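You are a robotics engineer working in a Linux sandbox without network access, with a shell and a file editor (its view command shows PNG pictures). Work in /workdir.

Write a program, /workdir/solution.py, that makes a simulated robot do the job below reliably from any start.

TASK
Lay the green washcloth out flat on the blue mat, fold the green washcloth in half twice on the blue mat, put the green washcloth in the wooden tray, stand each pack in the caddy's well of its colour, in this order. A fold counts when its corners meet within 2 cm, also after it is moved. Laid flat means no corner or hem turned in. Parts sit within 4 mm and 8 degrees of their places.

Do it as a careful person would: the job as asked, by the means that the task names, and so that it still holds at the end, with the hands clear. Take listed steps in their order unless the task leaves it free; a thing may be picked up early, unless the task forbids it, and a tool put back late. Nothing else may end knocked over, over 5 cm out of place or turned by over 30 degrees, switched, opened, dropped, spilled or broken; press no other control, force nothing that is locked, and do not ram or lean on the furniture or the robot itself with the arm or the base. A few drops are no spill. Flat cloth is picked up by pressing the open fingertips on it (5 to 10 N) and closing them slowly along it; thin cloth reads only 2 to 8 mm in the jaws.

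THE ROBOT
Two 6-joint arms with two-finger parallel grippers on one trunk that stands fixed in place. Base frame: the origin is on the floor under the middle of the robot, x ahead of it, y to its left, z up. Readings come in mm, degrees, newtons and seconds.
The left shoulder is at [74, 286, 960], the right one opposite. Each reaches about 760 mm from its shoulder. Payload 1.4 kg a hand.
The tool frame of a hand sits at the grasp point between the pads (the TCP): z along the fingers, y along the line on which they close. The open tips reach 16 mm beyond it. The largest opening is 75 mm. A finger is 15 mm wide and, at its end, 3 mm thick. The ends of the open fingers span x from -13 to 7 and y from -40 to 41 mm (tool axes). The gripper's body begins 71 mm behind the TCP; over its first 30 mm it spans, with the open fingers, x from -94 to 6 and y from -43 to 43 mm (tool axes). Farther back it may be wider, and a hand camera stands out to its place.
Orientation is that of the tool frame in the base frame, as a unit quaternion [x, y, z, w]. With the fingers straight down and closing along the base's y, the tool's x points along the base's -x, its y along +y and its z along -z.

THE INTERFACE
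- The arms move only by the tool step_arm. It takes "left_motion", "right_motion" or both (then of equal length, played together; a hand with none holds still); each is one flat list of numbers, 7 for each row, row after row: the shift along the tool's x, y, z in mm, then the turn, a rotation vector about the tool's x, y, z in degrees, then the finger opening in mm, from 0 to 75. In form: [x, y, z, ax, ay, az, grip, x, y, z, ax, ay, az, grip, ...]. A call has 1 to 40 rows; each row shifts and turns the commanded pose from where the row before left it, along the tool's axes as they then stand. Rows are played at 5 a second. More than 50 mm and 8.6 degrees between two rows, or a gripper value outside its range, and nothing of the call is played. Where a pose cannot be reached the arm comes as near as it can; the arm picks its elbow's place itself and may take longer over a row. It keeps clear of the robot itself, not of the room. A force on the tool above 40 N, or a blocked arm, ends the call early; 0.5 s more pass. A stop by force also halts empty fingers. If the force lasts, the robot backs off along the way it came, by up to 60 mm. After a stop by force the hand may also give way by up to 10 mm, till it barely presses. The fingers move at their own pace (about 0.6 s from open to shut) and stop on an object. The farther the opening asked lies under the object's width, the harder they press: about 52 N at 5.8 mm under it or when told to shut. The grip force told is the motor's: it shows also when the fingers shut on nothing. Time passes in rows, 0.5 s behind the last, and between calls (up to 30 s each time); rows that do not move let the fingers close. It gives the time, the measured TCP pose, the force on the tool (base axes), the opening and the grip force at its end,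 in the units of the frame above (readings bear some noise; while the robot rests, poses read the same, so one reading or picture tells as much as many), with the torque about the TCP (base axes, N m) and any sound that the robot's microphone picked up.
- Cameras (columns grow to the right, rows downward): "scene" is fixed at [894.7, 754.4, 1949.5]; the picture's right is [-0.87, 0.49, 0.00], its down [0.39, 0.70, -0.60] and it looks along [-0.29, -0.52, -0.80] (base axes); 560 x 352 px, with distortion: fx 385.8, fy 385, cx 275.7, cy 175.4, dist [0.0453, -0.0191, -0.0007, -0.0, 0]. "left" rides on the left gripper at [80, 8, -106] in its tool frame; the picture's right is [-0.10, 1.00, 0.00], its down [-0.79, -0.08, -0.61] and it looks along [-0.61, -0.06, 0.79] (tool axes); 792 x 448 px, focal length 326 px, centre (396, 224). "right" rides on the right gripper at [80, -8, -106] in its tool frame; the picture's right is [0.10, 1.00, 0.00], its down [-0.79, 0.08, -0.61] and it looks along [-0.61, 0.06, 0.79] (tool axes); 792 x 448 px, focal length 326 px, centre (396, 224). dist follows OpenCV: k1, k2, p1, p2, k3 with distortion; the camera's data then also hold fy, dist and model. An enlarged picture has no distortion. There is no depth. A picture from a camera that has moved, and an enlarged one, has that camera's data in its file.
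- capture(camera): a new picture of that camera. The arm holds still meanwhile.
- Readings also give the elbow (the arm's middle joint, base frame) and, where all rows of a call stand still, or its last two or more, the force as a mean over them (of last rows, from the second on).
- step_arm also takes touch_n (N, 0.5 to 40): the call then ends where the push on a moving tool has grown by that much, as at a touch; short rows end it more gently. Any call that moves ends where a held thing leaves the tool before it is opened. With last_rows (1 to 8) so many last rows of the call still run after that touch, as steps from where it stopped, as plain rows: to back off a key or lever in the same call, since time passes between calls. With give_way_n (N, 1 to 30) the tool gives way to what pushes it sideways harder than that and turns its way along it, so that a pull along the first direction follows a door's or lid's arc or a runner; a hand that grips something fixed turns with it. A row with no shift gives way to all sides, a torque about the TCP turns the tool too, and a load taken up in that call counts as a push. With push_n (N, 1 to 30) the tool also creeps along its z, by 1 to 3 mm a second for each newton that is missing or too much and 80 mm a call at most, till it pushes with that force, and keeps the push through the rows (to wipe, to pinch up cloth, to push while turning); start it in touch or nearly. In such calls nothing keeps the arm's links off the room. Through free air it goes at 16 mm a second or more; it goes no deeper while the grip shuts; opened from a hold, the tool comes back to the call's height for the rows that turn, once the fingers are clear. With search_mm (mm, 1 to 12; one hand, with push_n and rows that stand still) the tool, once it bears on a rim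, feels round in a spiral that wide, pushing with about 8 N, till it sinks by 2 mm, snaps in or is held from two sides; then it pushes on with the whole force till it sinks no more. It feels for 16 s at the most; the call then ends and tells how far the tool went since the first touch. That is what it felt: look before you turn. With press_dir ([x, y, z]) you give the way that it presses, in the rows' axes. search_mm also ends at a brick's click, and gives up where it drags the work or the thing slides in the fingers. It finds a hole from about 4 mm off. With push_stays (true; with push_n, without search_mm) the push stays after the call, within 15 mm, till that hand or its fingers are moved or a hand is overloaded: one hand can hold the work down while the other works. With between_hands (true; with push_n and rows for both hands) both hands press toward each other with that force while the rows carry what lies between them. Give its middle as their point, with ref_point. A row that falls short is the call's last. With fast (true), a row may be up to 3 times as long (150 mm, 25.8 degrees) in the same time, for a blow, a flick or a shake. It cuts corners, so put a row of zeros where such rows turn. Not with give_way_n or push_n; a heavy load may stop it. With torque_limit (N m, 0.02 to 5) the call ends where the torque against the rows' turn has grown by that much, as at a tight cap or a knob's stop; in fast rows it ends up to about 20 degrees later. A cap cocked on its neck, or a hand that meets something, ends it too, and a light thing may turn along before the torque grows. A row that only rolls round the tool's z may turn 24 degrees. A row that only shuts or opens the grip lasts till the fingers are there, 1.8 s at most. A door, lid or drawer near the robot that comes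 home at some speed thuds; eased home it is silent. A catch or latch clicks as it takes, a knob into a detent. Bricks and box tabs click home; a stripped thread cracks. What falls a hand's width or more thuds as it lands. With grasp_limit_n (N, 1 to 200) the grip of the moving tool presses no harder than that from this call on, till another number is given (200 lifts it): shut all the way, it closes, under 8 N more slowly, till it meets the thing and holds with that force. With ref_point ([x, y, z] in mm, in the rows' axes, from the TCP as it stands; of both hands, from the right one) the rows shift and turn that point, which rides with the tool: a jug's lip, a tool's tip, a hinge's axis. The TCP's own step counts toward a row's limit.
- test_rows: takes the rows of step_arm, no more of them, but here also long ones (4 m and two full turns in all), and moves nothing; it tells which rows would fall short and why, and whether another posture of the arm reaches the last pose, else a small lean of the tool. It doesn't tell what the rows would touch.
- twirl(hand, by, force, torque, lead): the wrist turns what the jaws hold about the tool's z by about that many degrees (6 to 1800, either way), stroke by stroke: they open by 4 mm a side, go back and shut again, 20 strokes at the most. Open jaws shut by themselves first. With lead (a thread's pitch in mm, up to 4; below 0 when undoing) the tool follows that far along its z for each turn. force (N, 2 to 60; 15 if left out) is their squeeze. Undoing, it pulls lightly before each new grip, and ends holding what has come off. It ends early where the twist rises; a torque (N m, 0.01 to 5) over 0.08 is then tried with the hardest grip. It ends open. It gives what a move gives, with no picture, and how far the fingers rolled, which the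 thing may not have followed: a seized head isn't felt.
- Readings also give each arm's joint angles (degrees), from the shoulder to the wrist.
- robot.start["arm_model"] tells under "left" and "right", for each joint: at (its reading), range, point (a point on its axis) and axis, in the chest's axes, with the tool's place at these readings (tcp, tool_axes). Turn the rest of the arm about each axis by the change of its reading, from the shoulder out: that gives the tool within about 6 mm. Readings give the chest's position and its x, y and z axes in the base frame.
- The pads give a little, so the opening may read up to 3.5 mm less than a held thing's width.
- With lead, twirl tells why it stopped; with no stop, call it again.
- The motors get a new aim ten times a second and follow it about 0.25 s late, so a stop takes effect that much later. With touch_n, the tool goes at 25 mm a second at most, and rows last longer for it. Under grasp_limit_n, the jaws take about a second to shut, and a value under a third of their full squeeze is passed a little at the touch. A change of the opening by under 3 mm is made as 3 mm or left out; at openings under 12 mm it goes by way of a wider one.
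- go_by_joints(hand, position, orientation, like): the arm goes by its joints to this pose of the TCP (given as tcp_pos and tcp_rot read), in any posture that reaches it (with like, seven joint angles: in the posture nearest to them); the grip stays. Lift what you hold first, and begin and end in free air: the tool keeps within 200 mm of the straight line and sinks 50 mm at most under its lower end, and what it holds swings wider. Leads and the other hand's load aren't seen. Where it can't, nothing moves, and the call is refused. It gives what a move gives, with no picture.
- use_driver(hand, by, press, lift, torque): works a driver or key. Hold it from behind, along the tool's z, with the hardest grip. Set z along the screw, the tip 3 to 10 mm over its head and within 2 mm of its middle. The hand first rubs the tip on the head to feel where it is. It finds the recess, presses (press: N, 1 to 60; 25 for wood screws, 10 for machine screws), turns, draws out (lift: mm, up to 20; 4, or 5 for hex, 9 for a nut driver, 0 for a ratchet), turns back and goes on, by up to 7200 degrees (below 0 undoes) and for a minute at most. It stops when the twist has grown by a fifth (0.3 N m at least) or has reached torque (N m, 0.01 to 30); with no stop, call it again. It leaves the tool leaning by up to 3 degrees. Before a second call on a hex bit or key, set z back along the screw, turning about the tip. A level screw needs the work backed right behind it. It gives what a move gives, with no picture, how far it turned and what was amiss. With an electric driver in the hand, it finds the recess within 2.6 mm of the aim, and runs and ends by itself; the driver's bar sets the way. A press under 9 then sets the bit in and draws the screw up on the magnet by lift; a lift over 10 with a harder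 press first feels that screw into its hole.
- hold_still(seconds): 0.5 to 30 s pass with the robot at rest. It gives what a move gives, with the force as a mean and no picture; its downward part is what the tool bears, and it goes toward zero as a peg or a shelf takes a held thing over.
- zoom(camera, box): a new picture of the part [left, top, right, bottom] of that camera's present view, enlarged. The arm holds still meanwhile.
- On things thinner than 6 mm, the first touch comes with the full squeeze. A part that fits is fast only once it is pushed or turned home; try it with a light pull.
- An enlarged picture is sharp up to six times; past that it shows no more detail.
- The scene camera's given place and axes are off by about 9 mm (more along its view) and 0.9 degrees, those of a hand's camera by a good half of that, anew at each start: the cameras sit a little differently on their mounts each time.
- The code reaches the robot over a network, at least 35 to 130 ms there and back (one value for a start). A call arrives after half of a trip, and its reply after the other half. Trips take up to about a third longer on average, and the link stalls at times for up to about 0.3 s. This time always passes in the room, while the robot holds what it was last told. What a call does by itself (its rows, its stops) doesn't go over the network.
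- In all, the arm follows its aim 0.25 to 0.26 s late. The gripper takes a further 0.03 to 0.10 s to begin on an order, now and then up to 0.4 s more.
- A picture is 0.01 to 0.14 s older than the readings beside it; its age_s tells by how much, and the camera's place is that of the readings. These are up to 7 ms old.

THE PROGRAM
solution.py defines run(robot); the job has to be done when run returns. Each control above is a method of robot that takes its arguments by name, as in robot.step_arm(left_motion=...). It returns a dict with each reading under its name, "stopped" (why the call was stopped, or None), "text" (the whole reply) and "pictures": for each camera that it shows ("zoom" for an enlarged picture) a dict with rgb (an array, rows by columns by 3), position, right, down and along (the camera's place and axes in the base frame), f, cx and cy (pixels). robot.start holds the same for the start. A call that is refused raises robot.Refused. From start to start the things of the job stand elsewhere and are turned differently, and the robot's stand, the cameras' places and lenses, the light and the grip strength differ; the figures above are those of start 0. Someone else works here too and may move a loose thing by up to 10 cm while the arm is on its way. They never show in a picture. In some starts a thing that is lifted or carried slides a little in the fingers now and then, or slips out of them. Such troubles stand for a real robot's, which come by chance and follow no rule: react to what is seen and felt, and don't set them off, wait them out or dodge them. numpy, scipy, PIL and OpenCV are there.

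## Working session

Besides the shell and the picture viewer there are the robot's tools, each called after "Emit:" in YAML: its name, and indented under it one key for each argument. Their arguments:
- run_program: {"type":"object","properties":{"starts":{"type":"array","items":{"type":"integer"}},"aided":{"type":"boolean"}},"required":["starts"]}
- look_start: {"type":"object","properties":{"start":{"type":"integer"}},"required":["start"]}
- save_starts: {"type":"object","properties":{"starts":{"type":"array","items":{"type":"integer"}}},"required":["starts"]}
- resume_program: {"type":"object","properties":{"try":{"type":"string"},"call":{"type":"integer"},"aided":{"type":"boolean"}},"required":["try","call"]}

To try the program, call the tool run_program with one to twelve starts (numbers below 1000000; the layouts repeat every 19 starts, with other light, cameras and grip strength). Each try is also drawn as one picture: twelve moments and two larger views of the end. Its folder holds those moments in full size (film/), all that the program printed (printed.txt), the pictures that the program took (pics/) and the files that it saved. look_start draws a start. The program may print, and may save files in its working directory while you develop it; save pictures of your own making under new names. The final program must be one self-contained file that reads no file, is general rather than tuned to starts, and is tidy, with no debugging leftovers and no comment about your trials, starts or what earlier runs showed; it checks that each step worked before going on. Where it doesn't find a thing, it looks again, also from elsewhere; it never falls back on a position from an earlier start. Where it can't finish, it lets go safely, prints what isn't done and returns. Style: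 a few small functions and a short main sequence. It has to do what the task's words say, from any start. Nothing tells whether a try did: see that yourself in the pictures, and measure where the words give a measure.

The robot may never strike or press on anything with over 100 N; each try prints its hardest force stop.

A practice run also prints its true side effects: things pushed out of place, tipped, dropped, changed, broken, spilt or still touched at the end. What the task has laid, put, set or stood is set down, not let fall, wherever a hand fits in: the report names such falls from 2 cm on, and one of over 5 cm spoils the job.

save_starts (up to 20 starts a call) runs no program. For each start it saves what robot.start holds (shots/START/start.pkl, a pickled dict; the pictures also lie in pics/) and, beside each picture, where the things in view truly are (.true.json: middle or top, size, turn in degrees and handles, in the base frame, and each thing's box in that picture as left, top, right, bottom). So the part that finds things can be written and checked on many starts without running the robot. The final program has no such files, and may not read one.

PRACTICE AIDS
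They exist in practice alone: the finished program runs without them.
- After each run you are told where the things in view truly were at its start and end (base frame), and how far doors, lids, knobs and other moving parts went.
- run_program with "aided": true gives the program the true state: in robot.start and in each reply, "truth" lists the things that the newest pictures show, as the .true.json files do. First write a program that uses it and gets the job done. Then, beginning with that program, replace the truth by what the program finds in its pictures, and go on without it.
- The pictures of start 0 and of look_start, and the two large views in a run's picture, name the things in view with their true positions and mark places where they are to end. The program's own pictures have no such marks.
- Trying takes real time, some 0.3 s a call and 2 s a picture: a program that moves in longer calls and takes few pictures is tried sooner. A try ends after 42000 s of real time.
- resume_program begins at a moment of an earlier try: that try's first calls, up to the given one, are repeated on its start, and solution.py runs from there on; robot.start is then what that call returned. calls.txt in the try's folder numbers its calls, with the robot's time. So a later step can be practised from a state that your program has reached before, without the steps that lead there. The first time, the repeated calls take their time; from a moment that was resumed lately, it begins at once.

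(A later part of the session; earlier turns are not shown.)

View /workdir/dev/m1.png

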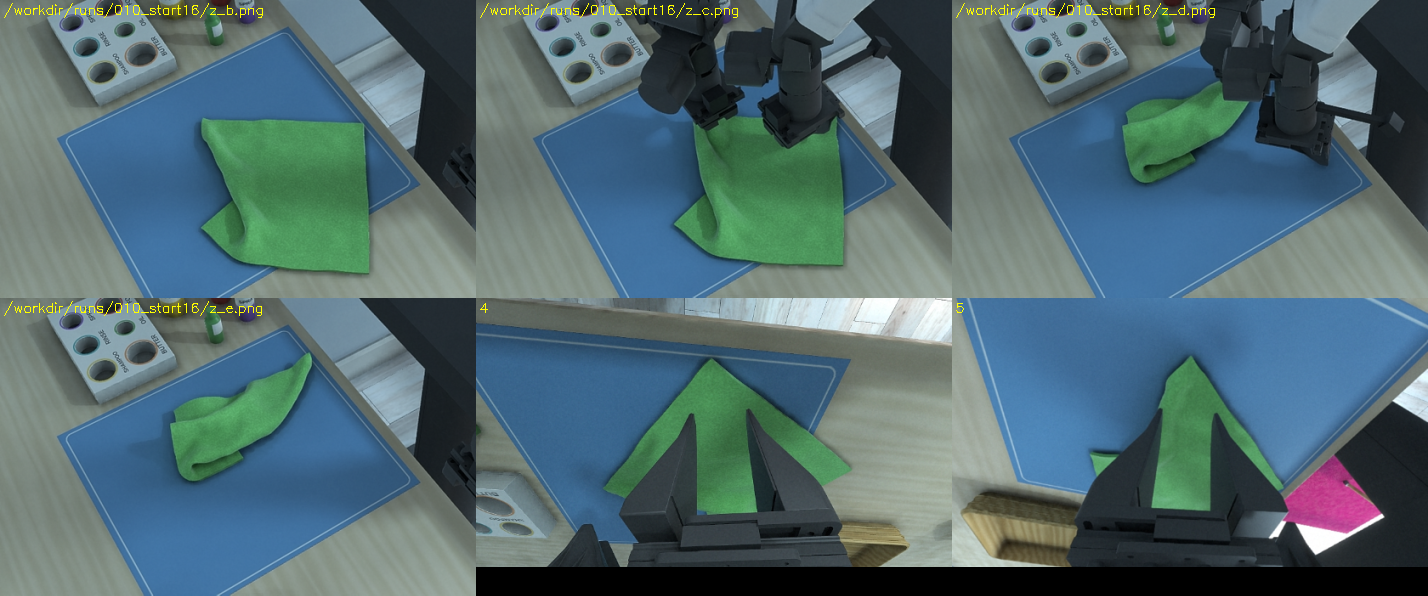

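```bash
cd /workdir && ls -la . src dev runs && wc -l src/*.py
```

```text
.:
total 76
drwxr-xr-x  9 agent agent  4096 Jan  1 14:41 .
drwxr-xr-x 22 root  root   4096 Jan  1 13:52 ..
drwxr-xr-x  2 agent agent  4096 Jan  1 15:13 __pycache__
drwxr-xr-x  2 agent agent  4096 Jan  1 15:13 dev
drwxr-xr-x  2 agent agent  4096 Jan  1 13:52 pics
drwxr-xr-x 14 agent agent  4096 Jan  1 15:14 runs
drwxr-xr-x 41 agent agent  4096 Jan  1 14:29 shots
-rw-r--r--  1 agent agent 34667 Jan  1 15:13 solution.py
drwxr-xr-x  2 agent agent  4096 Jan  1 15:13 src
drwxr-xr-x  3 agent agent  4096 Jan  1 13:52 start0

dev:
total 4284
drwxr-xr-x 2 agent agent    4096 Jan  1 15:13 .
drwxr-xr-x 9 agent agent    4096 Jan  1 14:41 ..
-rw-r--r-- 1 agent agent    3166 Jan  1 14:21 base0.py
-rwxr-xr-x 1 agent agent     185 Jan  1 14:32 build.sh
-rw-r--r-- 1 agent agent 2487362 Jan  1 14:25 calfit.pkl
-rw-r--r-- 1 agent agent    3617 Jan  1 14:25 calfit.py
-rw-r--r-- 1 agent agent    2884 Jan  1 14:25 calmod.py
-rw-r--r-- 1 agent agent     995 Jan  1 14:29 colstat.py
-rw-r--r-- 1 agent agent    1913 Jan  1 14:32 e1.py
-rw-r--r-- 1 agent agent    1159 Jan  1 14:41 e2.py
-rw-r--r-- 1 agent agent    1358 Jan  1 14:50 e3.py
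-rw-r--r-- 1 agent agent    1087 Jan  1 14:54 e4.py
-rw-r--r-- 1 agent agent    1322 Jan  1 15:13 e5.py
-rw-r--r-- 1 agent agent     453 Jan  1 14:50 exp_common.py
-rw-r--r-- 1 agent agent    1173 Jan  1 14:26 fric.py
-rw-r--r-- 1 agent agent    3382 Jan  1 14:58 harness.py
-rw-r--r-- 1 agent agent    2478 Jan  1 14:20 kin.py
-rw-r--r-- 1 agent agent    1185 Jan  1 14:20 kin0.py
-rw-r--r-- 1 agent agent     607 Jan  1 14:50 lib.py
-rw-r--r-- 1 agent agent 1092570 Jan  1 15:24 m1.png
-rw-r--r-- 1 agent agent  717336 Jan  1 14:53 m2.png
-rw-r--r-- 1 agent agent     791 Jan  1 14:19 mont.py
-rw-r--r-- 1 agent agent    1410 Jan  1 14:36 tipstat.py

runs:
total 56
drwxr-xr-x 14 agent agent 4096 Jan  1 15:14 .
drwxr-xr-x  9 agent agent 4096 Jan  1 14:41 ..
drwxr-xr-x  4 agent agent 4096 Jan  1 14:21 002_start0
drwxr-xr-x  4 agent agent 4096 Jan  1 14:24 003_start1
drwxr-xr-x  4 agent agent 4096 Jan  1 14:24 003_start11
drwxr-xr-x  4 agent agent 4096 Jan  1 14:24 003_start16
drwxr-xr-x  4 agent agent 4096 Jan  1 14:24 003_start2
drwxr-xr-x  4 agent agent 4096 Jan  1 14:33 005_start16
drwxr-xr-x  4 agent agent 4096 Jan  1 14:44 006_start1
drwxr-xr-x  4 agent agent 4096 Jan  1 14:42 006_start16
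drwxr-xr-x  4 agent agent 4096 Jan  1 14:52 007_start16
drwxr-xr-x  4 agent agent 4096 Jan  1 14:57 008_start16
drwxr-xr-x  4 agent agent 4096 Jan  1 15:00 009_start16
drwxr-xr-x  4 agent agent 4096 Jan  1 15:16 010_start16

src:
total 40
drwxr-xr-x 2 agent agent  4096 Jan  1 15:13 .
drwxr-xr-x 9 agent agent  4096 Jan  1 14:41 ..
-rw-r--r-- 1 agent agent 16241 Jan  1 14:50 a_core.py
-rw-r--r-- 1 agent agent  7875 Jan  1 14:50 b_calib.py
-rw-r--r-- 1 agent agent  3932 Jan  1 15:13 c_room.py
-rw-r--r-- 1 agent agent  1915 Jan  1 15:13 d_pinch.py
  376 src/a_core.py
  175 src/b_calib.py
   88 src/c_room.py
   50 src/d_pinch.py
  689 total
```

```bash
cd /workdir && cat src/a_core.py
```

```text
"""Flatten, fold and put away a washcloth, then stand six packs in the wells of their colour.

Lengths are in mm and angles in degrees. A pose is a pair (position, rotation matrix) in the base frame.
"""
import itertools

import cv2
import numpy as np
from scipy.ndimage import map_coordinates
from scipy.optimize import least_squares
from scipy.spatial.transform import Rotation

# ---------------------------------------------------------------- the robot and the things

JOINT_RANGE = np.array([[-148, 173], [-88, 118], [28, 175], [-88, 88], [2, 178], [-118, 118]], float)
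UPPER_ARM, FOREARM, WRIST, HAND = 264.0, np.array([-60.0, 0, 245]), 74.0, np.array([44.0, 0, 166.3])
JOINT_LAG = np.array([0.26, 0.8, 0.7, 0.5, 0.4, 0.43])    # how far friction keeps a joint behind its aim
JOINT_PLAY = np.array([0.18, 0.04, 0.04, 0.0, 0.09, 0.04])
TIP = np.array([0.0, 0, 16])                              # the fingers' end, in the tool frame
TABLE = 740.0
MAT_TOP, MAT_SIZE = TABLE + 1, np.array([416.0, 376.0])
UP = np.array([0, 0, 1.0])


class GiveUp(Exception):
    """A step could not be done."""


# ---------------------------------------------------------------- geometry

def turn(axis, degrees):
    c, s = np.cos(np.radians(degrees)), np.sin(np.radians(degrees))
    return np.array({'x': [[1, 0, 0], [0, c, -s], [0, s, c]],
                     'y': [[c, 0, s], [0, 1, 0], [-s, 0, c]],
                     'z': [[c, -s, 0], [s, c, 0], [0, 0, 1]]}[axis])


def facing(yaw, tilt=0.0):
    """The hand with level jaws, its fingers leaning by tilt from straight down toward the heading yaw."""
    return turn('z', yaw) @ turn('y', 180 - tilt)


def rotvec(matrix):
    return Rotation.from_matrix(matrix).as_rotvec(degrees=True)


def rotmat(vector):
    return Rotation.from_rotvec(vector, degrees=True).as_matrix()


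def norm(v):
    return np.linalg.norm(v, axis=-1)


def unit(v):
    return v / (np.linalg.norm(v, axis=-1, keepdims=True) + 1e-12)


def heading(v):
    return np.degrees(np.arctan2(v[1], v[0]))


def toward(degrees):
    return np.array([np.cos(np.radians(degrees)), np.sin(np.radians(degrees))])


def wrap(degrees, period=360):
    return (degrees + period / 2) % period - period / 2


def at(xy, z):
    return np.array([xy[0], xy[1], z], float)


def shifted(pose, shift):
    return pose[0] + shift, pose[1]


def between(a, b, part):
    return a[0] + (b[0] - a[0]) * part, a[1] @ rotmat(rotvec(a[1].T @ b[1]) * part)


def rows_between(a, b, shift, angle):
    return int(np.ceil(max(norm(b[0] - a[0]) / shift, norm(rotvec(a[1].T @ b[1])) / angle, 1) - 1e-6))


def within_range(q):
    return np.clip(q, JOINT_RANGE[:, 0] + 0.5, JOINT_RANGE[:, 1] - 0.5)


def rectangle(centre, size, yaw):
    corners = np.array([[-1, -1], [1, -1], [1, 1], [-1, 1]]) * np.asarray(size) / 2
    return np.asarray(centre)[:2] + corners @ turn('z', yaw)[:2, :2].T


# ---------------------------------------------------------------- one arm

class Arm:
    """An arm's kinematics, with the errors that lie between its readings and where it truly is."""

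    def __init__(self, name):
        self.name, self.side = name, 1 if name == 'left' else -1
        self.base = np.array([60.0, 300.0 * self.side, 960.0])
        self.errors = np.zeros(15)      # joint zeros (6), base shift (3), camera shift (3), camera turn (3)
        self.way = np.zeros(6)          # the way that each joint last turned
        along, right = unit(np.array([-0.6095, -0.0605 * self.side, 0.7905])), [-0.0975 * self.side, 0.9952, 0]
        down = unit(np.cross(along, right))
        self.mount = np.array([80.0, 8 * self.side, -106]), np.array([np.cross(down, along), down, along]).T
        self.sightings, self.fingers = [], []
        self.stopped = False
        self.joints = self.sent = self.aim = self.grip = self.width = self.force = None

    def links(self, q):
        """Shoulder, elbow and the two wrist points, then the tool's pose."""
        R = turn('z', -self.side * q[0])
        points = [self.base + R[:, 0] * 20]
        for angle, link in zip(q[1:4], (UP * UPPER_ARM, FOREARM, UP * WRIST)):
            R = R @ turn('y', angle)
            points.append(points[-1] + R @ link)
        R = R @ turn('x', -self.side * (q[4] - 90)) @ turn('z', -self.side * q[5])
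        return points, (points[-1] + R @ HAND, R)

    def forward(self, q):
        return self.links(q)[1]

    def inverse(self, pose):
        wrist = pose[0] - pose[1] @ HAND - self.base
        azimuth = heading(wrist)
        R = turn('z', -azimuth) @ pose[1]
        pitch = heading([R[2, 2], R[0, 2]]) % 360
        R = turn('y', -pitch) @ R
        swing = heading([R[2, 2], -R[1, 2]])
        roll = heading((turn('x', -swing) @ R)[:, 0])
        span = np.array([wrist[2], norm(wrist[:2]) - 20]) - WRIST * toward(pitch)
        fore = norm(FOREARM)
        cosine = (span @ span - UPPER_ARM ** 2 - fore ** 2) / (2 * UPPER_ARM * fore)
        bend = np.degrees(np.arccos(np.clip(cosine, -1, 1)))
        shoulder = heading(span) - heading([UPPER_ARM, 0] + fore * toward(bend))
        elbow = bend + heading([FOREARM[2], -FOREARM[0]])
        return np.array([-self.side * azimuth, shoulder, elbow, pitch - shoulder - elbow,
                         90 - self.side * swing, -self.side * roll])

    def sag(self, q):
        """How far the weight of the hand bends the elbow and the wrist."""
        points, (p, R) = self.links(q)
        out = toward(-self.side * q[0])
        hand = (p + R @ [-35, 0, -90])[:2] @ out
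        elbow, wrist = points[1][:2] @ out, points[2][:2] @ out
        return np.array([0, 0, 0.002 * (hand - elbow) + 0.0025 * (wrist - elbow), 0.003 * (hand - wrist), 0, 0])

    def true_pose(self, q, way, errors):
        return shifted(self.forward(q + errors[:6] + self.sag(q) - JOINT_PLAY * way), errors[6:9])

    def camera_mount(self, errors):
        return self.mount[0] + errors[9:12], rotmat(errors[12:15]) @ self.mount[1]

    def camera_pose(self, pose, errors=None):
        place, axes = self.camera_mount(self.errors if errors is None else errors)
        return pose[0] + pose[1] @ place, pose[1] @ axes

    def readings_for(self, pose):
        q = self.inverse(shifted(pose, -self.errors[6:9]))
        return q - self.errors[:6] - self.sag(q)

    def reaches(self, pose, margin=3.0):
        q = self.readings_for(pose)
        return bool(np.all((q > JOINT_RANGE[:, 0] + margin) & (q < JOINT_RANGE[:, 1] - margin)))

    def bearing(self, point):
        return heading(np.asarray(point)[:2] - self.base[:2])

    @property
    def pose(self):
        return self.true_pose(self.joints, self.way, self.errors)

    @property
    def tip(self):
        p, R = self.pose
        return p + R @ TIP

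    def read(self, reply):
        read = np.array(reply[self.name + '_tcp_pos']), Rotation.from_quat(reply[self.name + '_tcp_rot']).as_matrix()
        told = np.delete(np.array(reply[self.name + '_joint angles'], float), 2)
        self.joints = least_squares(lambda q: np.r_[self.forward(q)[0] - read[0], (q - told) * 2], told).x
        self.width, self.force = reply[self.name + '_gripper_width'], np.array(reply[self.name + '_force'])

    def forget_command(self):
        self.sent, self.aim = self.joints.copy(), self.pose

    def row_to(self, q):
        (p0, R0), (p1, R1) = self.forward(self.sent), self.forward(q)
        self.sent = q
        return [*(R0.T @ (p1 - p0)), *rotvec(R0.T @ R1), self.grip]


# ---------------------------------------------------------------- pictures

class View:
    """A picture together with the pose of its camera."""

    def __init__(self, picture, pose=None):
        self.rgb = np.ascontiguousarray(picture['rgb'])
        self.hsv = cv2.cvtColor(cv2.GaussianBlur(self.rgb, (0, 0), 0.8), cv2.COLOR_RGB2HSV)
        self.focal = np.array([picture['f'], picture.get('fy', picture['f'])])
        self.centre = np.array([picture['cx'], picture['cy']]) - 0.5
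        self.place, self.axes = pose or (np.array(picture['position']),
                                         np.array([picture['right'], picture['down'], picture['along']]).T)

    def rays(self, pixels):
        """Directions in the camera's own axes."""
        flat = (np.asarray(pixels, float) - self.centre) / self.focal
        return np.concatenate([flat, np.ones(flat.shape[:-1] + (1,))], -1)

    def on_level(self, pixels, z):
        rays = self.rays(pixels) @ self.axes.T
        return self.place + rays * ((z - self.place[2]) / np.minimum(rays[..., 2:], -1e-3))

    def pixels(self, points):
        local = (np.asarray(points, float) - self.place) @ self.axes
        return local[..., :2] / np.maximum(local[..., 2:], 1e-3) * self.focal + self.centre

    def inside(self, pixels, margin=0):
        return np.all((pixels >= margin) & (pixels <= np.array(self.rgb.shape[1::-1]) - 1 - margin), -1)

    def coloured(self, hue, spread, saturation, value=35):
        off = np.abs(wrap(self.hsv[..., 0].astype(float) - hue, 180))
        return (off <= spread) & (self.hsv[..., 1] >= saturation) & (self.hsv[..., 2] >= value)


def sample(image, pixels):
    return map_coordinates(image.astype(np.float32), [pixels[..., 1], pixels[..., 0]], order=1, mode='nearest')


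def morph(mask, operation, size):
    disc = cv2.getStructuringElement(cv2.MORPH_ELLIPSE, (size, size))
    return cv2.morphologyEx(mask.astype(np.uint8), operation, disc) > 0


def outlines(mask, least_area):
    """The outer contours of a mask's blobs, the largest first."""
    found, _ = cv2.findContours(mask.astype(np.uint8), cv2.RETR_EXTERNAL, cv2.CHAIN_APPROX_NONE)
    return [c[:, 0].astype(float) for c in sorted(found, key=cv2.contourArea, reverse=True)
            if cv2.contourArea(c) >= least_area]


def sharpen_outline(outline, image, reach=4.0):
    """Move each point of an outline to where the image falls most steeply outward; also gives the normals."""
    along = unit(np.roll(outline, -4, 0) - np.roll(outline, 4, 0))
    normals = np.c_[-along[:, 1], along[:, 0]]
    steps = np.arange(-reach, reach + 0.1, 0.25)
    fall = -np.gradient(sample(image, outline[:, None] + normals[:, None] * steps[:, None]), axis=1)
    weight = np.clip(fall - 0.5 * fall.max(1, keepdims=True), 0, None) + 1e-9
    return outline + normals * ((weight @ steps) / weight.sum(1))[:, None], normals


# ---------------------------------------------------------------- moving

class Rig:
    """Both arms, moved in true poses."""

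    def __init__(self, robot):
        self.robot = robot
        self.left, self.right = self.arms = Arm('left'), Arm('right')
        for arm in self.arms:
            arm.read(robot.start)
            arm.forget_command()
            arm.grip = min(75.0, arm.width)
        self.mat = None     # x, y and yaw

    def other(self, arm):
        return self.right if arm is self.left else self.left

    def play(self, rows, **options):
        """Play rows; tells whether all of them ran as given."""
        for first in range(0, len(next(iter(rows.values()))), 40):
            motions = {arm.name + '_motion': [float(x) for row in part[first:first + 40] for x in row]
                       for arm, part in rows.items()}
            self.reply = self.robot.step_arm(**motions, **options)
            for arm in self.arms:
                arm.read(self.reply)
            astray = [arm for arm in rows if first + 40 >= len(rows[arm])
                      and np.abs(arm.sent - arm.joints).max() > 6 and not options]
            if self.reply['stopped'] or 'short' in self.reply['text'] or astray:
                for arm in rows:
                    arm.forget_command()
                    arm.stopped = True
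                return False
        return True

    def follow(self, paths, rest=0, **options):
        """Play one row for each set of joint readings, aiming ahead of each joint by its friction."""
        goals = {}
        for arm, path in paths.items():
            goals[arm], last = [], arm.readings_for(arm.aim)
            for q in map(within_range, path):
                arm.way = np.clip(arm.way + (q - last) / 0.1, -1, 1)
                goals[arm].append(within_range(q + (JOINT_LAG + JOINT_PLAY) * arm.way))
                last = q
            goals[arm] += ([goals[arm][-1]] + [within_range(last + JOINT_PLAY * arm.way)] * rest)[:rest]
            arm.aim = arm.true_pose(last, 0, arm.errors)
        rows = {arm: [] for arm in paths}
        for step in zip(*goals.values()):
            parts = max(rows_between(arm.forward(arm.sent), arm.forward(q), 46, 8) for arm, q in zip(goals, step))
            for arm, q in zip(goals, step):
                rows[arm] += [arm.row_to(q) for q in np.linspace(arm.sent, q, parts + (parts > 1) + 1)[1:]]
        return self.play(rows, **options)

    def move(self, routes, step=25.0, rest=0, **options):
        """Take hands along straight lines through their lists of poses, in step with each other."""
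        paths = {arm: [] for arm in routes}
        last = {arm: arm.aim for arm in routes}
        for poses in zip(*routes.values()):
            goal = dict(zip(routes, poses))
            count = max(rows_between(last[arm], goal[arm], step, 5.5) for arm in routes)
            for arm in routes:
                paths[arm] += [arm.readings_for(between(last[arm], goal[arm], (k + 1) / count)) for k in range(count)]
            last = goal
        return self.follow(paths, rest, **options)

    def swing(self, goals, step=36.0, rest=2):
        """Take hands to poses by turning their joints evenly."""
        for arm in goals:
            self.renew_command(arm)
        ends = {arm: (arm.readings_for(arm.aim), arm.readings_for(pose)) for arm, pose in goals.items()}
        count = 1
        for arm, (a, b) in ends.items():
            poses = [arm.forward(q) for q in np.linspace(a, b, 11)]
            for (p0, R0), (p1, R1) in zip(poses, poses[1:]):
                count = max(count, 10 * norm(p1 - p0) / step, 10 * norm(rotvec(R0.T @ R1)) / 5.5)
        count = int(np.ceil(count))
        return self.follow({arm: np.linspace(a, b, count + 1)[1:] for arm, (a, b) in ends.items()}, rest)

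    def renew_command(self, arm):
        """After a stop the robot's own commanded pose is unknown: set it anew."""
        if arm.stopped:
            p, R = arm.forward(arm.sent)
            try:
                arm.read(self.robot.go_by_joints(hand=arm.name, position=p.tolist(),
                                                 orientation=Rotation.from_matrix(R).as_quat().tolist()))
                arm.stopped = False
            except self.robot.Refused:
                pass

    def settle(self, arms, within=1.5, tries=4):
        """Nudge the joints until the fingertips are where they were aimed."""
        for _ in range(tries):
            off = [arm for arm in arms if norm(arm.tip - arm.aim[0] - arm.aim[1] @ TIP) > within]
            if not off:
                return True
            rows = {}
            for arm in off:
                miss = arm.readings_for(arm.aim) + JOINT_PLAY * arm.way - arm.joints
                push = np.clip(miss / 0.15, -1, 1) ** 3
                arm.way = np.where(np.abs(push) > 0.5, np.sign(miss), arm.way)
                goal = arm.readings_for(arm.aim) + JOINT_PLAY * arm.way
                rows[arm] = [arm.row_to(q) for q in [goal + 0.9 * JOINT_LAG * push] * 2 + [goal]]
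            self.play(rows)
        return False

    def set_grip(self, arms, width, rows=1, **options):
        """Bring the jaws to an opening, over so many rows."""
        steps = {arm: np.linspace(arm.grip, width, rows + 1)[1:] for arm in arms}
        for arm in arms:
            arm.grip = width
        return self.play({arm: [[0, 0, 0, 0, 0, 0, w] for w in [*steps[arm], width]] for arm in arms}, **options)

    def look(self, arm, box=None):
        if box is None:
            picture = self.robot.capture(camera=arm.name)['pictures'][arm.name]
        else:
            picture = self.robot.zoom(camera=arm.name, box=[int(x) for x in box])['pictures']['zoom']
        view = View(picture, arm.camera_pose(arm.pose))
        view.arm, view.joints, view.way, view.width = arm, arm.joints.copy(), arm.way.copy(), arm.width
        return view
```

```bash
cd /workdir && cat src/b_calib.py src/c_room.py src/d_pinch.py
```

```text
# ---------------------------------------------------------------- calibration on the mat

TIP_CORNER = np.array([6.5, 1.2, 14.0])     # the fingertip's corner that the camera sees; y is from the pad
ERROR_SPREAD = np.array([0.4, 0.4, 0.4, 3, 3, 3, 10, 7, 8, 4, 4, 5, 0.5, 0.5, 0.5])


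def is_mat(view):
    return view.coloured(105, 8, 112, 45)


def is_wood(view):
    red, _, blue = cv2.split(cv2.GaussianBlur(view.rgb, (0, 0), 1.0).astype(float))
    return (red > 0.86 * blue) & (red > 55) & (view.hsv[..., 1] < 80)


def level_grid(low, high, step, z):
    xs, ys = np.arange(low[0], high[0], step), np.arange(low[1], high[1], step)
    return np.stack([*np.meshgrid(xs, ys, indexing='ij'), np.full((len(xs), len(ys)), z)], -1)


def seen_on(view, mask, points):
    pixels = view.pixels(points)
    return (sample(mask, pixels) > 0.5) & view.inside(pixels)


def rough_mat(views):
    """Where a rectangle of the mat's size covers most blue and least wood; None if too little blue shows."""
    grid = level_grid((0, -700), (1100, 700), 8.0, MAT_TOP)
    blue = sum(seen_on(v, is_mat(v), grid).astype(np.float32) for v in views)
    wood = sum(seen_on(v, is_wood(v), grid).astype(np.float32) for v in views)
    score = cv2.blur(blue - wood, tuple(int(n) for n in MAT_SIZE[::-1] / 8), borderType=cv2.BORDER_CONSTANT)
    best = np.unravel_index(score.argmax(), score.shape)
    return np.array([*grid[best][:2], 0.0]) if score[best] > 0.3 else None


def mat_corners(mat):
    return np.c_[rectangle(mat, MAT_SIZE, mat[2]), np.full(4, MAT_TOP)]


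def edge_gaps(rays, camera, corners):
    """The angle (as a tangent) by which each ray misses each side of a polygon."""
    normals = np.cross(corners - camera[0], np.roll(corners, -1, 0) - camera[0]) @ camera[1]
    return rays @ (normals / norm(normals[:, :2])[:, None]).T


def mat_edges(view, mat):
    """The mat's sides in a picture, each as (side, the rays through its two visible ends)."""
    smooth = cv2.GaussianBlur(view.rgb.astype(np.float32), (0, 0), 0.8)
    wood, found = is_wood(view), [np.zeros((0, 2))]
    for outline in outlines(morph(morph(is_mat(view), cv2.MORPH_CLOSE, 9), cv2.MORPH_OPEN, 5), 1500):
        points, normals = sharpen_outline(outline, smooth[..., 2] - smooth[..., 0])
        found.append(points[view.inside(points, 5) & (sample(wood, points + 4 * normals) > 0.5)][::3])
    rays, corners = view.rays(np.concatenate(found)), mat_corners(mat)
    if len(rays) < 40:
        return []

    def gaps(x):
        return edge_gaps(rays, (view.place + x[:3], rotmat(x[3:]) @ view.axes), corners) * view.focal[0]

    x = np.zeros(6)
    for scale in (20, 5, 1.5, 0.5):
        x = least_squares(lambda x: np.r_[np.abs(gaps(x)).min(1), x / [30, 30, 30, 6, 6, 6] * scale], x,
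                          loss='cauchy', f_scale=scale).x
    near = np.abs(gaps(x)) < 1.2
    if near.any(1).mean() < 0.7:
        return []
    edges = []
    for side in np.nonzero(near.sum(0) >= 15)[0]:
        points = rays[near[:, side]]
        along = np.linalg.svd(points - points.mean(0), full_matrices=False)[2][0]
        ends = np.percentile((points - points.mean(0)) @ along, [8, 92])
        edges.append((side, points.mean(0) + np.outer(ends, along)))
    return edges


def finger_corners(view):
    """The rays to both open fingertips, seen against the mat; None where the mat is not behind them."""
    smooth = cv2.GaussianBlur(view.rgb.astype(np.float32), (0, 0), 1.5)
    blueness, tips = smooth[..., 2] - smooth[..., 0], []
    for part in np.array_split(np.arange(blueness.shape[1]), 2):
        dark = morph(blueness[:, part] < 0.55 * np.median(blueness[:len(smooth) // 2, part]), cv2.MORPH_OPEN, 3)
        fingers = [c for c in outlines(dark, 3000) if c[:, 1].max() >= len(dark) - 2]
        if not fingers or fingers[0][:, 1].min() < 10:
            return None
        top = fingers[0][fingers[0][:, 1] <= fingers[0][:, 1].min() + 3]
        tips.append([top[:, 0].mean() + part[0], top[:, 1].min() - 0.5])
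    rays = view.rays(tips)
    return rays if 0.46 < rays[1, 0] - rays[0, 0] < 0.62 and abs(abs(rays[1, 1] - rays[0, 1]) - 0.04) < 0.02 else None


def parked(arm):
    return np.array([300.0, 380.0 * arm.side, 1000.0]), facing(0, 15)


def pose_to_see(arm, point, yaw, height, tilt=0.0, ahead=30.0):
    """A pose at a height, near the asked tilt, whose camera sees the point so far ahead of the fingers' line."""
    for lean in np.arange(tilt, 46, 5.0):
        R = facing(yaw, lean)
        lens = R @ arm.mount[0]
        back = (height + lens[2] - point[2]) * np.tan(np.radians(min(lean + ahead, 55)))
        p = at(point[:2] - toward(yaw) * back - lens[:2], height)
        p[0] += max(0, 215 - p[0] - lens[0], 250 - p[0])
        if arm.reaches((p, R), 5):
            return p, R
    return None


def fit_errors(rig):
    """Fit the mat's place and both arms' errors to all the edges and fingertips that were seen."""
    def misses(x):
        corners, out = mat_corners(x[:3]), [x[3:] / np.tile(ERROR_SPREAD, 2)]
        errors = dict(zip((arm.name for arm in rig.arms), x[3:].reshape(2, -1)))
        for arm in rig.arms:
            e = errors[arm.name]
            for joints, way, edges in arm.sightings:
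                camera = arm.camera_pose(arm.true_pose(joints, way, e), e)
                out += [edge_gaps(ends, camera, corners)[:, side] / 0.0018 for side, ends in edges]
            place, axes = arm.camera_mount(e)
            for width, rays in arm.fingers:
                tips = (np.array([TIP_CORNER * [1, s, 1] + [0, s * width / 2, 0] for s in (-1, 1)]) - place) @ axes
                out.append((tips / tips[:, 2:] - rays)[:, :2].ravel() / 0.0015)
        return np.concatenate(out)

    fit = least_squares(misses, np.r_[rig.mat, rig.left.errors, rig.right.errors], loss='soft_l1')
    rig.mat, rig.left.errors, rig.right.errors = fit.x[:3], fit.x[3:18], fit.x[18:]
    for arm in rig.arms:
        arm.aim = arm.true_pose(arm.sent, arm.way, arm.errors)
    return np.sqrt(np.mean(fit.fun ** 2))


def sight_mat(rig, arm):
    view = rig.look(arm)
    edges = mat_edges(view, rig.mat)
    if len(edges) >= 2:
        arm.sightings.append((view.joints, view.way, edges))
    return view


def find_mat(rig):
    views = [View(picture) for picture in rig.robot.start['pictures'].values()]
    rig.swing({arm: parked(arm) for arm in rig.arms})
    for yaw in (45, 20, 70):
        rig.mat = rough_mat(views)
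        if rig.mat is not None:
            return
        rig.swing({arm: (parked(arm)[0], facing(-yaw * arm.side, 15)) for arm in rig.arms})
        views += [rig.look(arm) for arm in rig.arms]
    raise GiveUp('the blue mat was not found')


def calibrate(rig):
    """Show the mat to each hand's camera from several postures, and learn where the hands truly are."""
    find_mat(rig)
    for arm in rig.arms:
        middle = at(rig.mat, MAT_TOP)
        rig.set_grip([arm], 0)
        for swing, height, tilt in ((-50, 960, 5), (-25, 900, -15), (0, 1000, 20), (30, 900, 15), (70, 950, 0), (20, 890, -10)):
            pose = pose_to_see(arm, middle, arm.bearing(middle) + swing * arm.side, height, tilt)
            if pose and rig.swing({arm: pose}):
                sight_mat(rig, arm)
        arm.grip = 75.0
        for height, yaw in ((830, -20), (800, 0), (800, -40)):
            rig.swing({arm: pose_to_see(arm, middle - [40, 0, 0], yaw * arm.side, height, -10, 33)})
            sight_mat(rig, arm)
            rays = finger_corners(rig.look(arm, (270, 140, 530, 287)))
            if rays is not None:
                arm.fingers.append((arm.width, rays))
                break
        rig.swing({arm: pose_to_see(arm, middle, -20 * arm.side, 930, 5)}, rest=0)
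        rig.swing({arm: parked(arm)})
        if len(arm.sightings) < 3:
            raise GiveUp('the mat\'s edges were not seen')
        fit_errors(rig)


# ---------------------------------------------------------------- keeping clear

class Block:
    """An upright box with rounded edges that stands on the table; a cylinder has no size, only a radius."""

    def __init__(self, centre, top, size=(0, 0), yaw=0.0, radius=0.0):
        self.centre, self.top, self.radius = np.array(centre[:2], float), top, radius
        self.size, self.yaw = np.array(size, float), yaw

    def distance(self, points):
        out = np.abs((points[..., :2] - self.centre) @ turn('z', self.yaw)[:2, :2]) - self.size / 2
        side = norm(np.maximum(out, 0)) + np.minimum(out.max(-1), 0) - self.radius
        above = points[..., 2] - self.top
        return np.where((side > 0) & (above > 0), np.hypot(side, above), np.maximum(side, above))


TRUNK = Block((-375, 0), 1010, (1000, 900))


def box_points(xs, ys, zs, step=14):
    axes = [np.linspace(a, b, int(np.ceil(abs(b - a) / step)) + 1) for a, b in (xs, ys, zs)]
    return np.array(list(itertools.product(*axes)))


def hand_shape(width, shapes={}):
    """Points of the fingers and of the rest of the hand, in the tool frame."""
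    half = int(np.ceil(width / 2))
    if half not in shapes:
        finger = np.concatenate([box_points((back, 7), (half, half + thick), (z, z), 9) for z, back, thick in
                                 ((16, -7, 3), (5, -12, 4), (-8, -17, 7), (-22, -23, 11), (-36, -32, 15), (-50, -42, 19))])
        wide = max(45, half + 24)
        body = np.concatenate([box_points((-94, 7), (-wide, wide), (-62, -62)), box_points((-94, 7), (-wide, wide), (-90, -90), 25),
                               box_points((-78, -10), (-34, 34), (-200, -115), 34), box_points((-10, 76), (0, 0), (-122, -122)),
                               box_points((72, 102), (-22, 22), (-130, -98), 16)])
        shapes[half] = np.concatenate([finger, finger * [1, -1, 1]]), body
    return shapes[half]


def hand_points(pose, width):
    return [pose[0] + part @ pose[1].T for part in hand_shape(width)]


def clearance(pose, width, blocks):
    """The least distance from a hand to the blocks, and from all but its fingers to the table."""
    fingers, body = hand_points(pose, width)
    points = np.concatenate([fingers, body])
    return min([body[:, 2].min() - TABLE, TRUNK.distance(body).min() + 8] + [b.distance(points).min() for b in blocks])


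def hands_apart(a, b, width):
    first, second = (np.concatenate(hand_points(pose, width))[::2] for pose in (a, b))
    return np.sqrt(((first[:, None] - second) ** 2).sum(-1).min())


def tip_pose(point, z, R):
    """The pose that has the fingertips over a point, their lowest corner at the height z."""
    return at(point, z + 6.5 * abs(R[2, 0])) - R @ TIP, R


def leaning(arm, point, heights, yaw, least=0, most=80):
    """The most upright hand of this heading that reaches the point at all the heights; None if none does."""
    away = 1 if abs(wrap(yaw - arm.bearing(point))) <= 90 else -1
    for tilt in range(least, most + 1, 3):
        R = facing(yaw, away * tilt)
        if all(arm.reaches(tip_pose(point, z, R)) for z in heights):
            return R
    return None


def tilt_of(R):
    return np.degrees(np.arccos(np.clip(-R[2, 2], -1, 1)))


def yaw_of(R):
    return heading(R[:, 1]) - 90


def hand_poses(arm, point, heights, yaw, blocks, width, slack=60, period=360):
    """Hand orientations that work at a point, as (cost, R): the nearer the heading and the more upright, the cheaper."""
    found = []
    for flip, off in itertools.product(range(0, 360, period), range(-slack, slack + 1, 15)):
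        R = leaning(arm, point, heights, yaw + flip + off)
        if R is not None and all(clearance(tip_pose(point, z, R), width, blocks) > 9 for z in heights):
            roll = abs(wrap(yaw_of(R) - arm.bearing(point)))
            found.append((abs(off) + 0.6 * tilt_of(R) + 0.3 * max(0, roll - 60), R))
    return sorted(found, key=lambda item: item[0])


# ---------------------------------------------------------------- handling the cloth

CLOTH = 250.0
PINCH_WIDTH = 38.0
HOVER = 815.0


def cloth_blocks(rig):
    """What the hands keep clear of while they work on the cloth: the packs' side of the table."""
    return [Block(rig.mat[:2] + turn('z', rig.mat[2])[:2, :2] @ [0, -485], 855, (1500, 600), rig.mat[2])]


def holds(arm):
    return arm.grip == 0 and arm.width > 0.9


def press_depth(arm, point):
    """How far below the table to aim for a press of about 7 N: the arm is softer the farther out it is."""
    return np.clip(7.0 * (norm(point[:2] - arm.base[:2]) / 330) ** 1.6 - 2, 2, 9)


def hover(rig, spots, width=PINCH_WIDTH, height=HOVER):
    for arm in spots:
        arm.grip = width
    return rig.swing({arm: tip_pose(p, height, R) for arm, (p, R) in spots.items()})


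def pinch(rig, spots):
    """Press the open fingertips on the cloth, close them slowly and ease off; tells whether all hands hold."""
    rig.move({arm: [tip_pose(p, TABLE + 22, R)] for arm, (p, R) in spots.items()}, 20, rest=2)
    rig.settle(spots, 2.5, 1)
    rig.move({arm: [tip_pose(p, MAT_TOP - press_depth(arm, p), R)] for arm, (p, R) in spots.items()}, 7)
    rig.set_grip(spots, 0, rows=7)
    rig.move({arm: [tip_pose(p, TABLE + 14, R)] for arm, (p, R) in spots.items()}, 8)
    return all(holds(arm) for arm in spots)


def let_go(rig, arms, width=30.0, height=HOVER):
    rig.set_grip(arms, width, rows=3)
    rig.move({arm: [shifted(arm.aim, UP * 25), shifted(arm.aim, UP * max(30, height - arm.tip[2]))] for arm in arms}, 15)


def carry_pose(rig, arm, point, z, yaw):
    """A pose that holds the fingertips at a point, with the heading as near as can be."""
    options = hand_poses(arm, point, [z], yaw, cloth_blocks(rig), 0, 120)
    if not options:
        raise GiveUp('a place on the mat is out of reach')
    return tip_pose(point, z, options[0][1])
```

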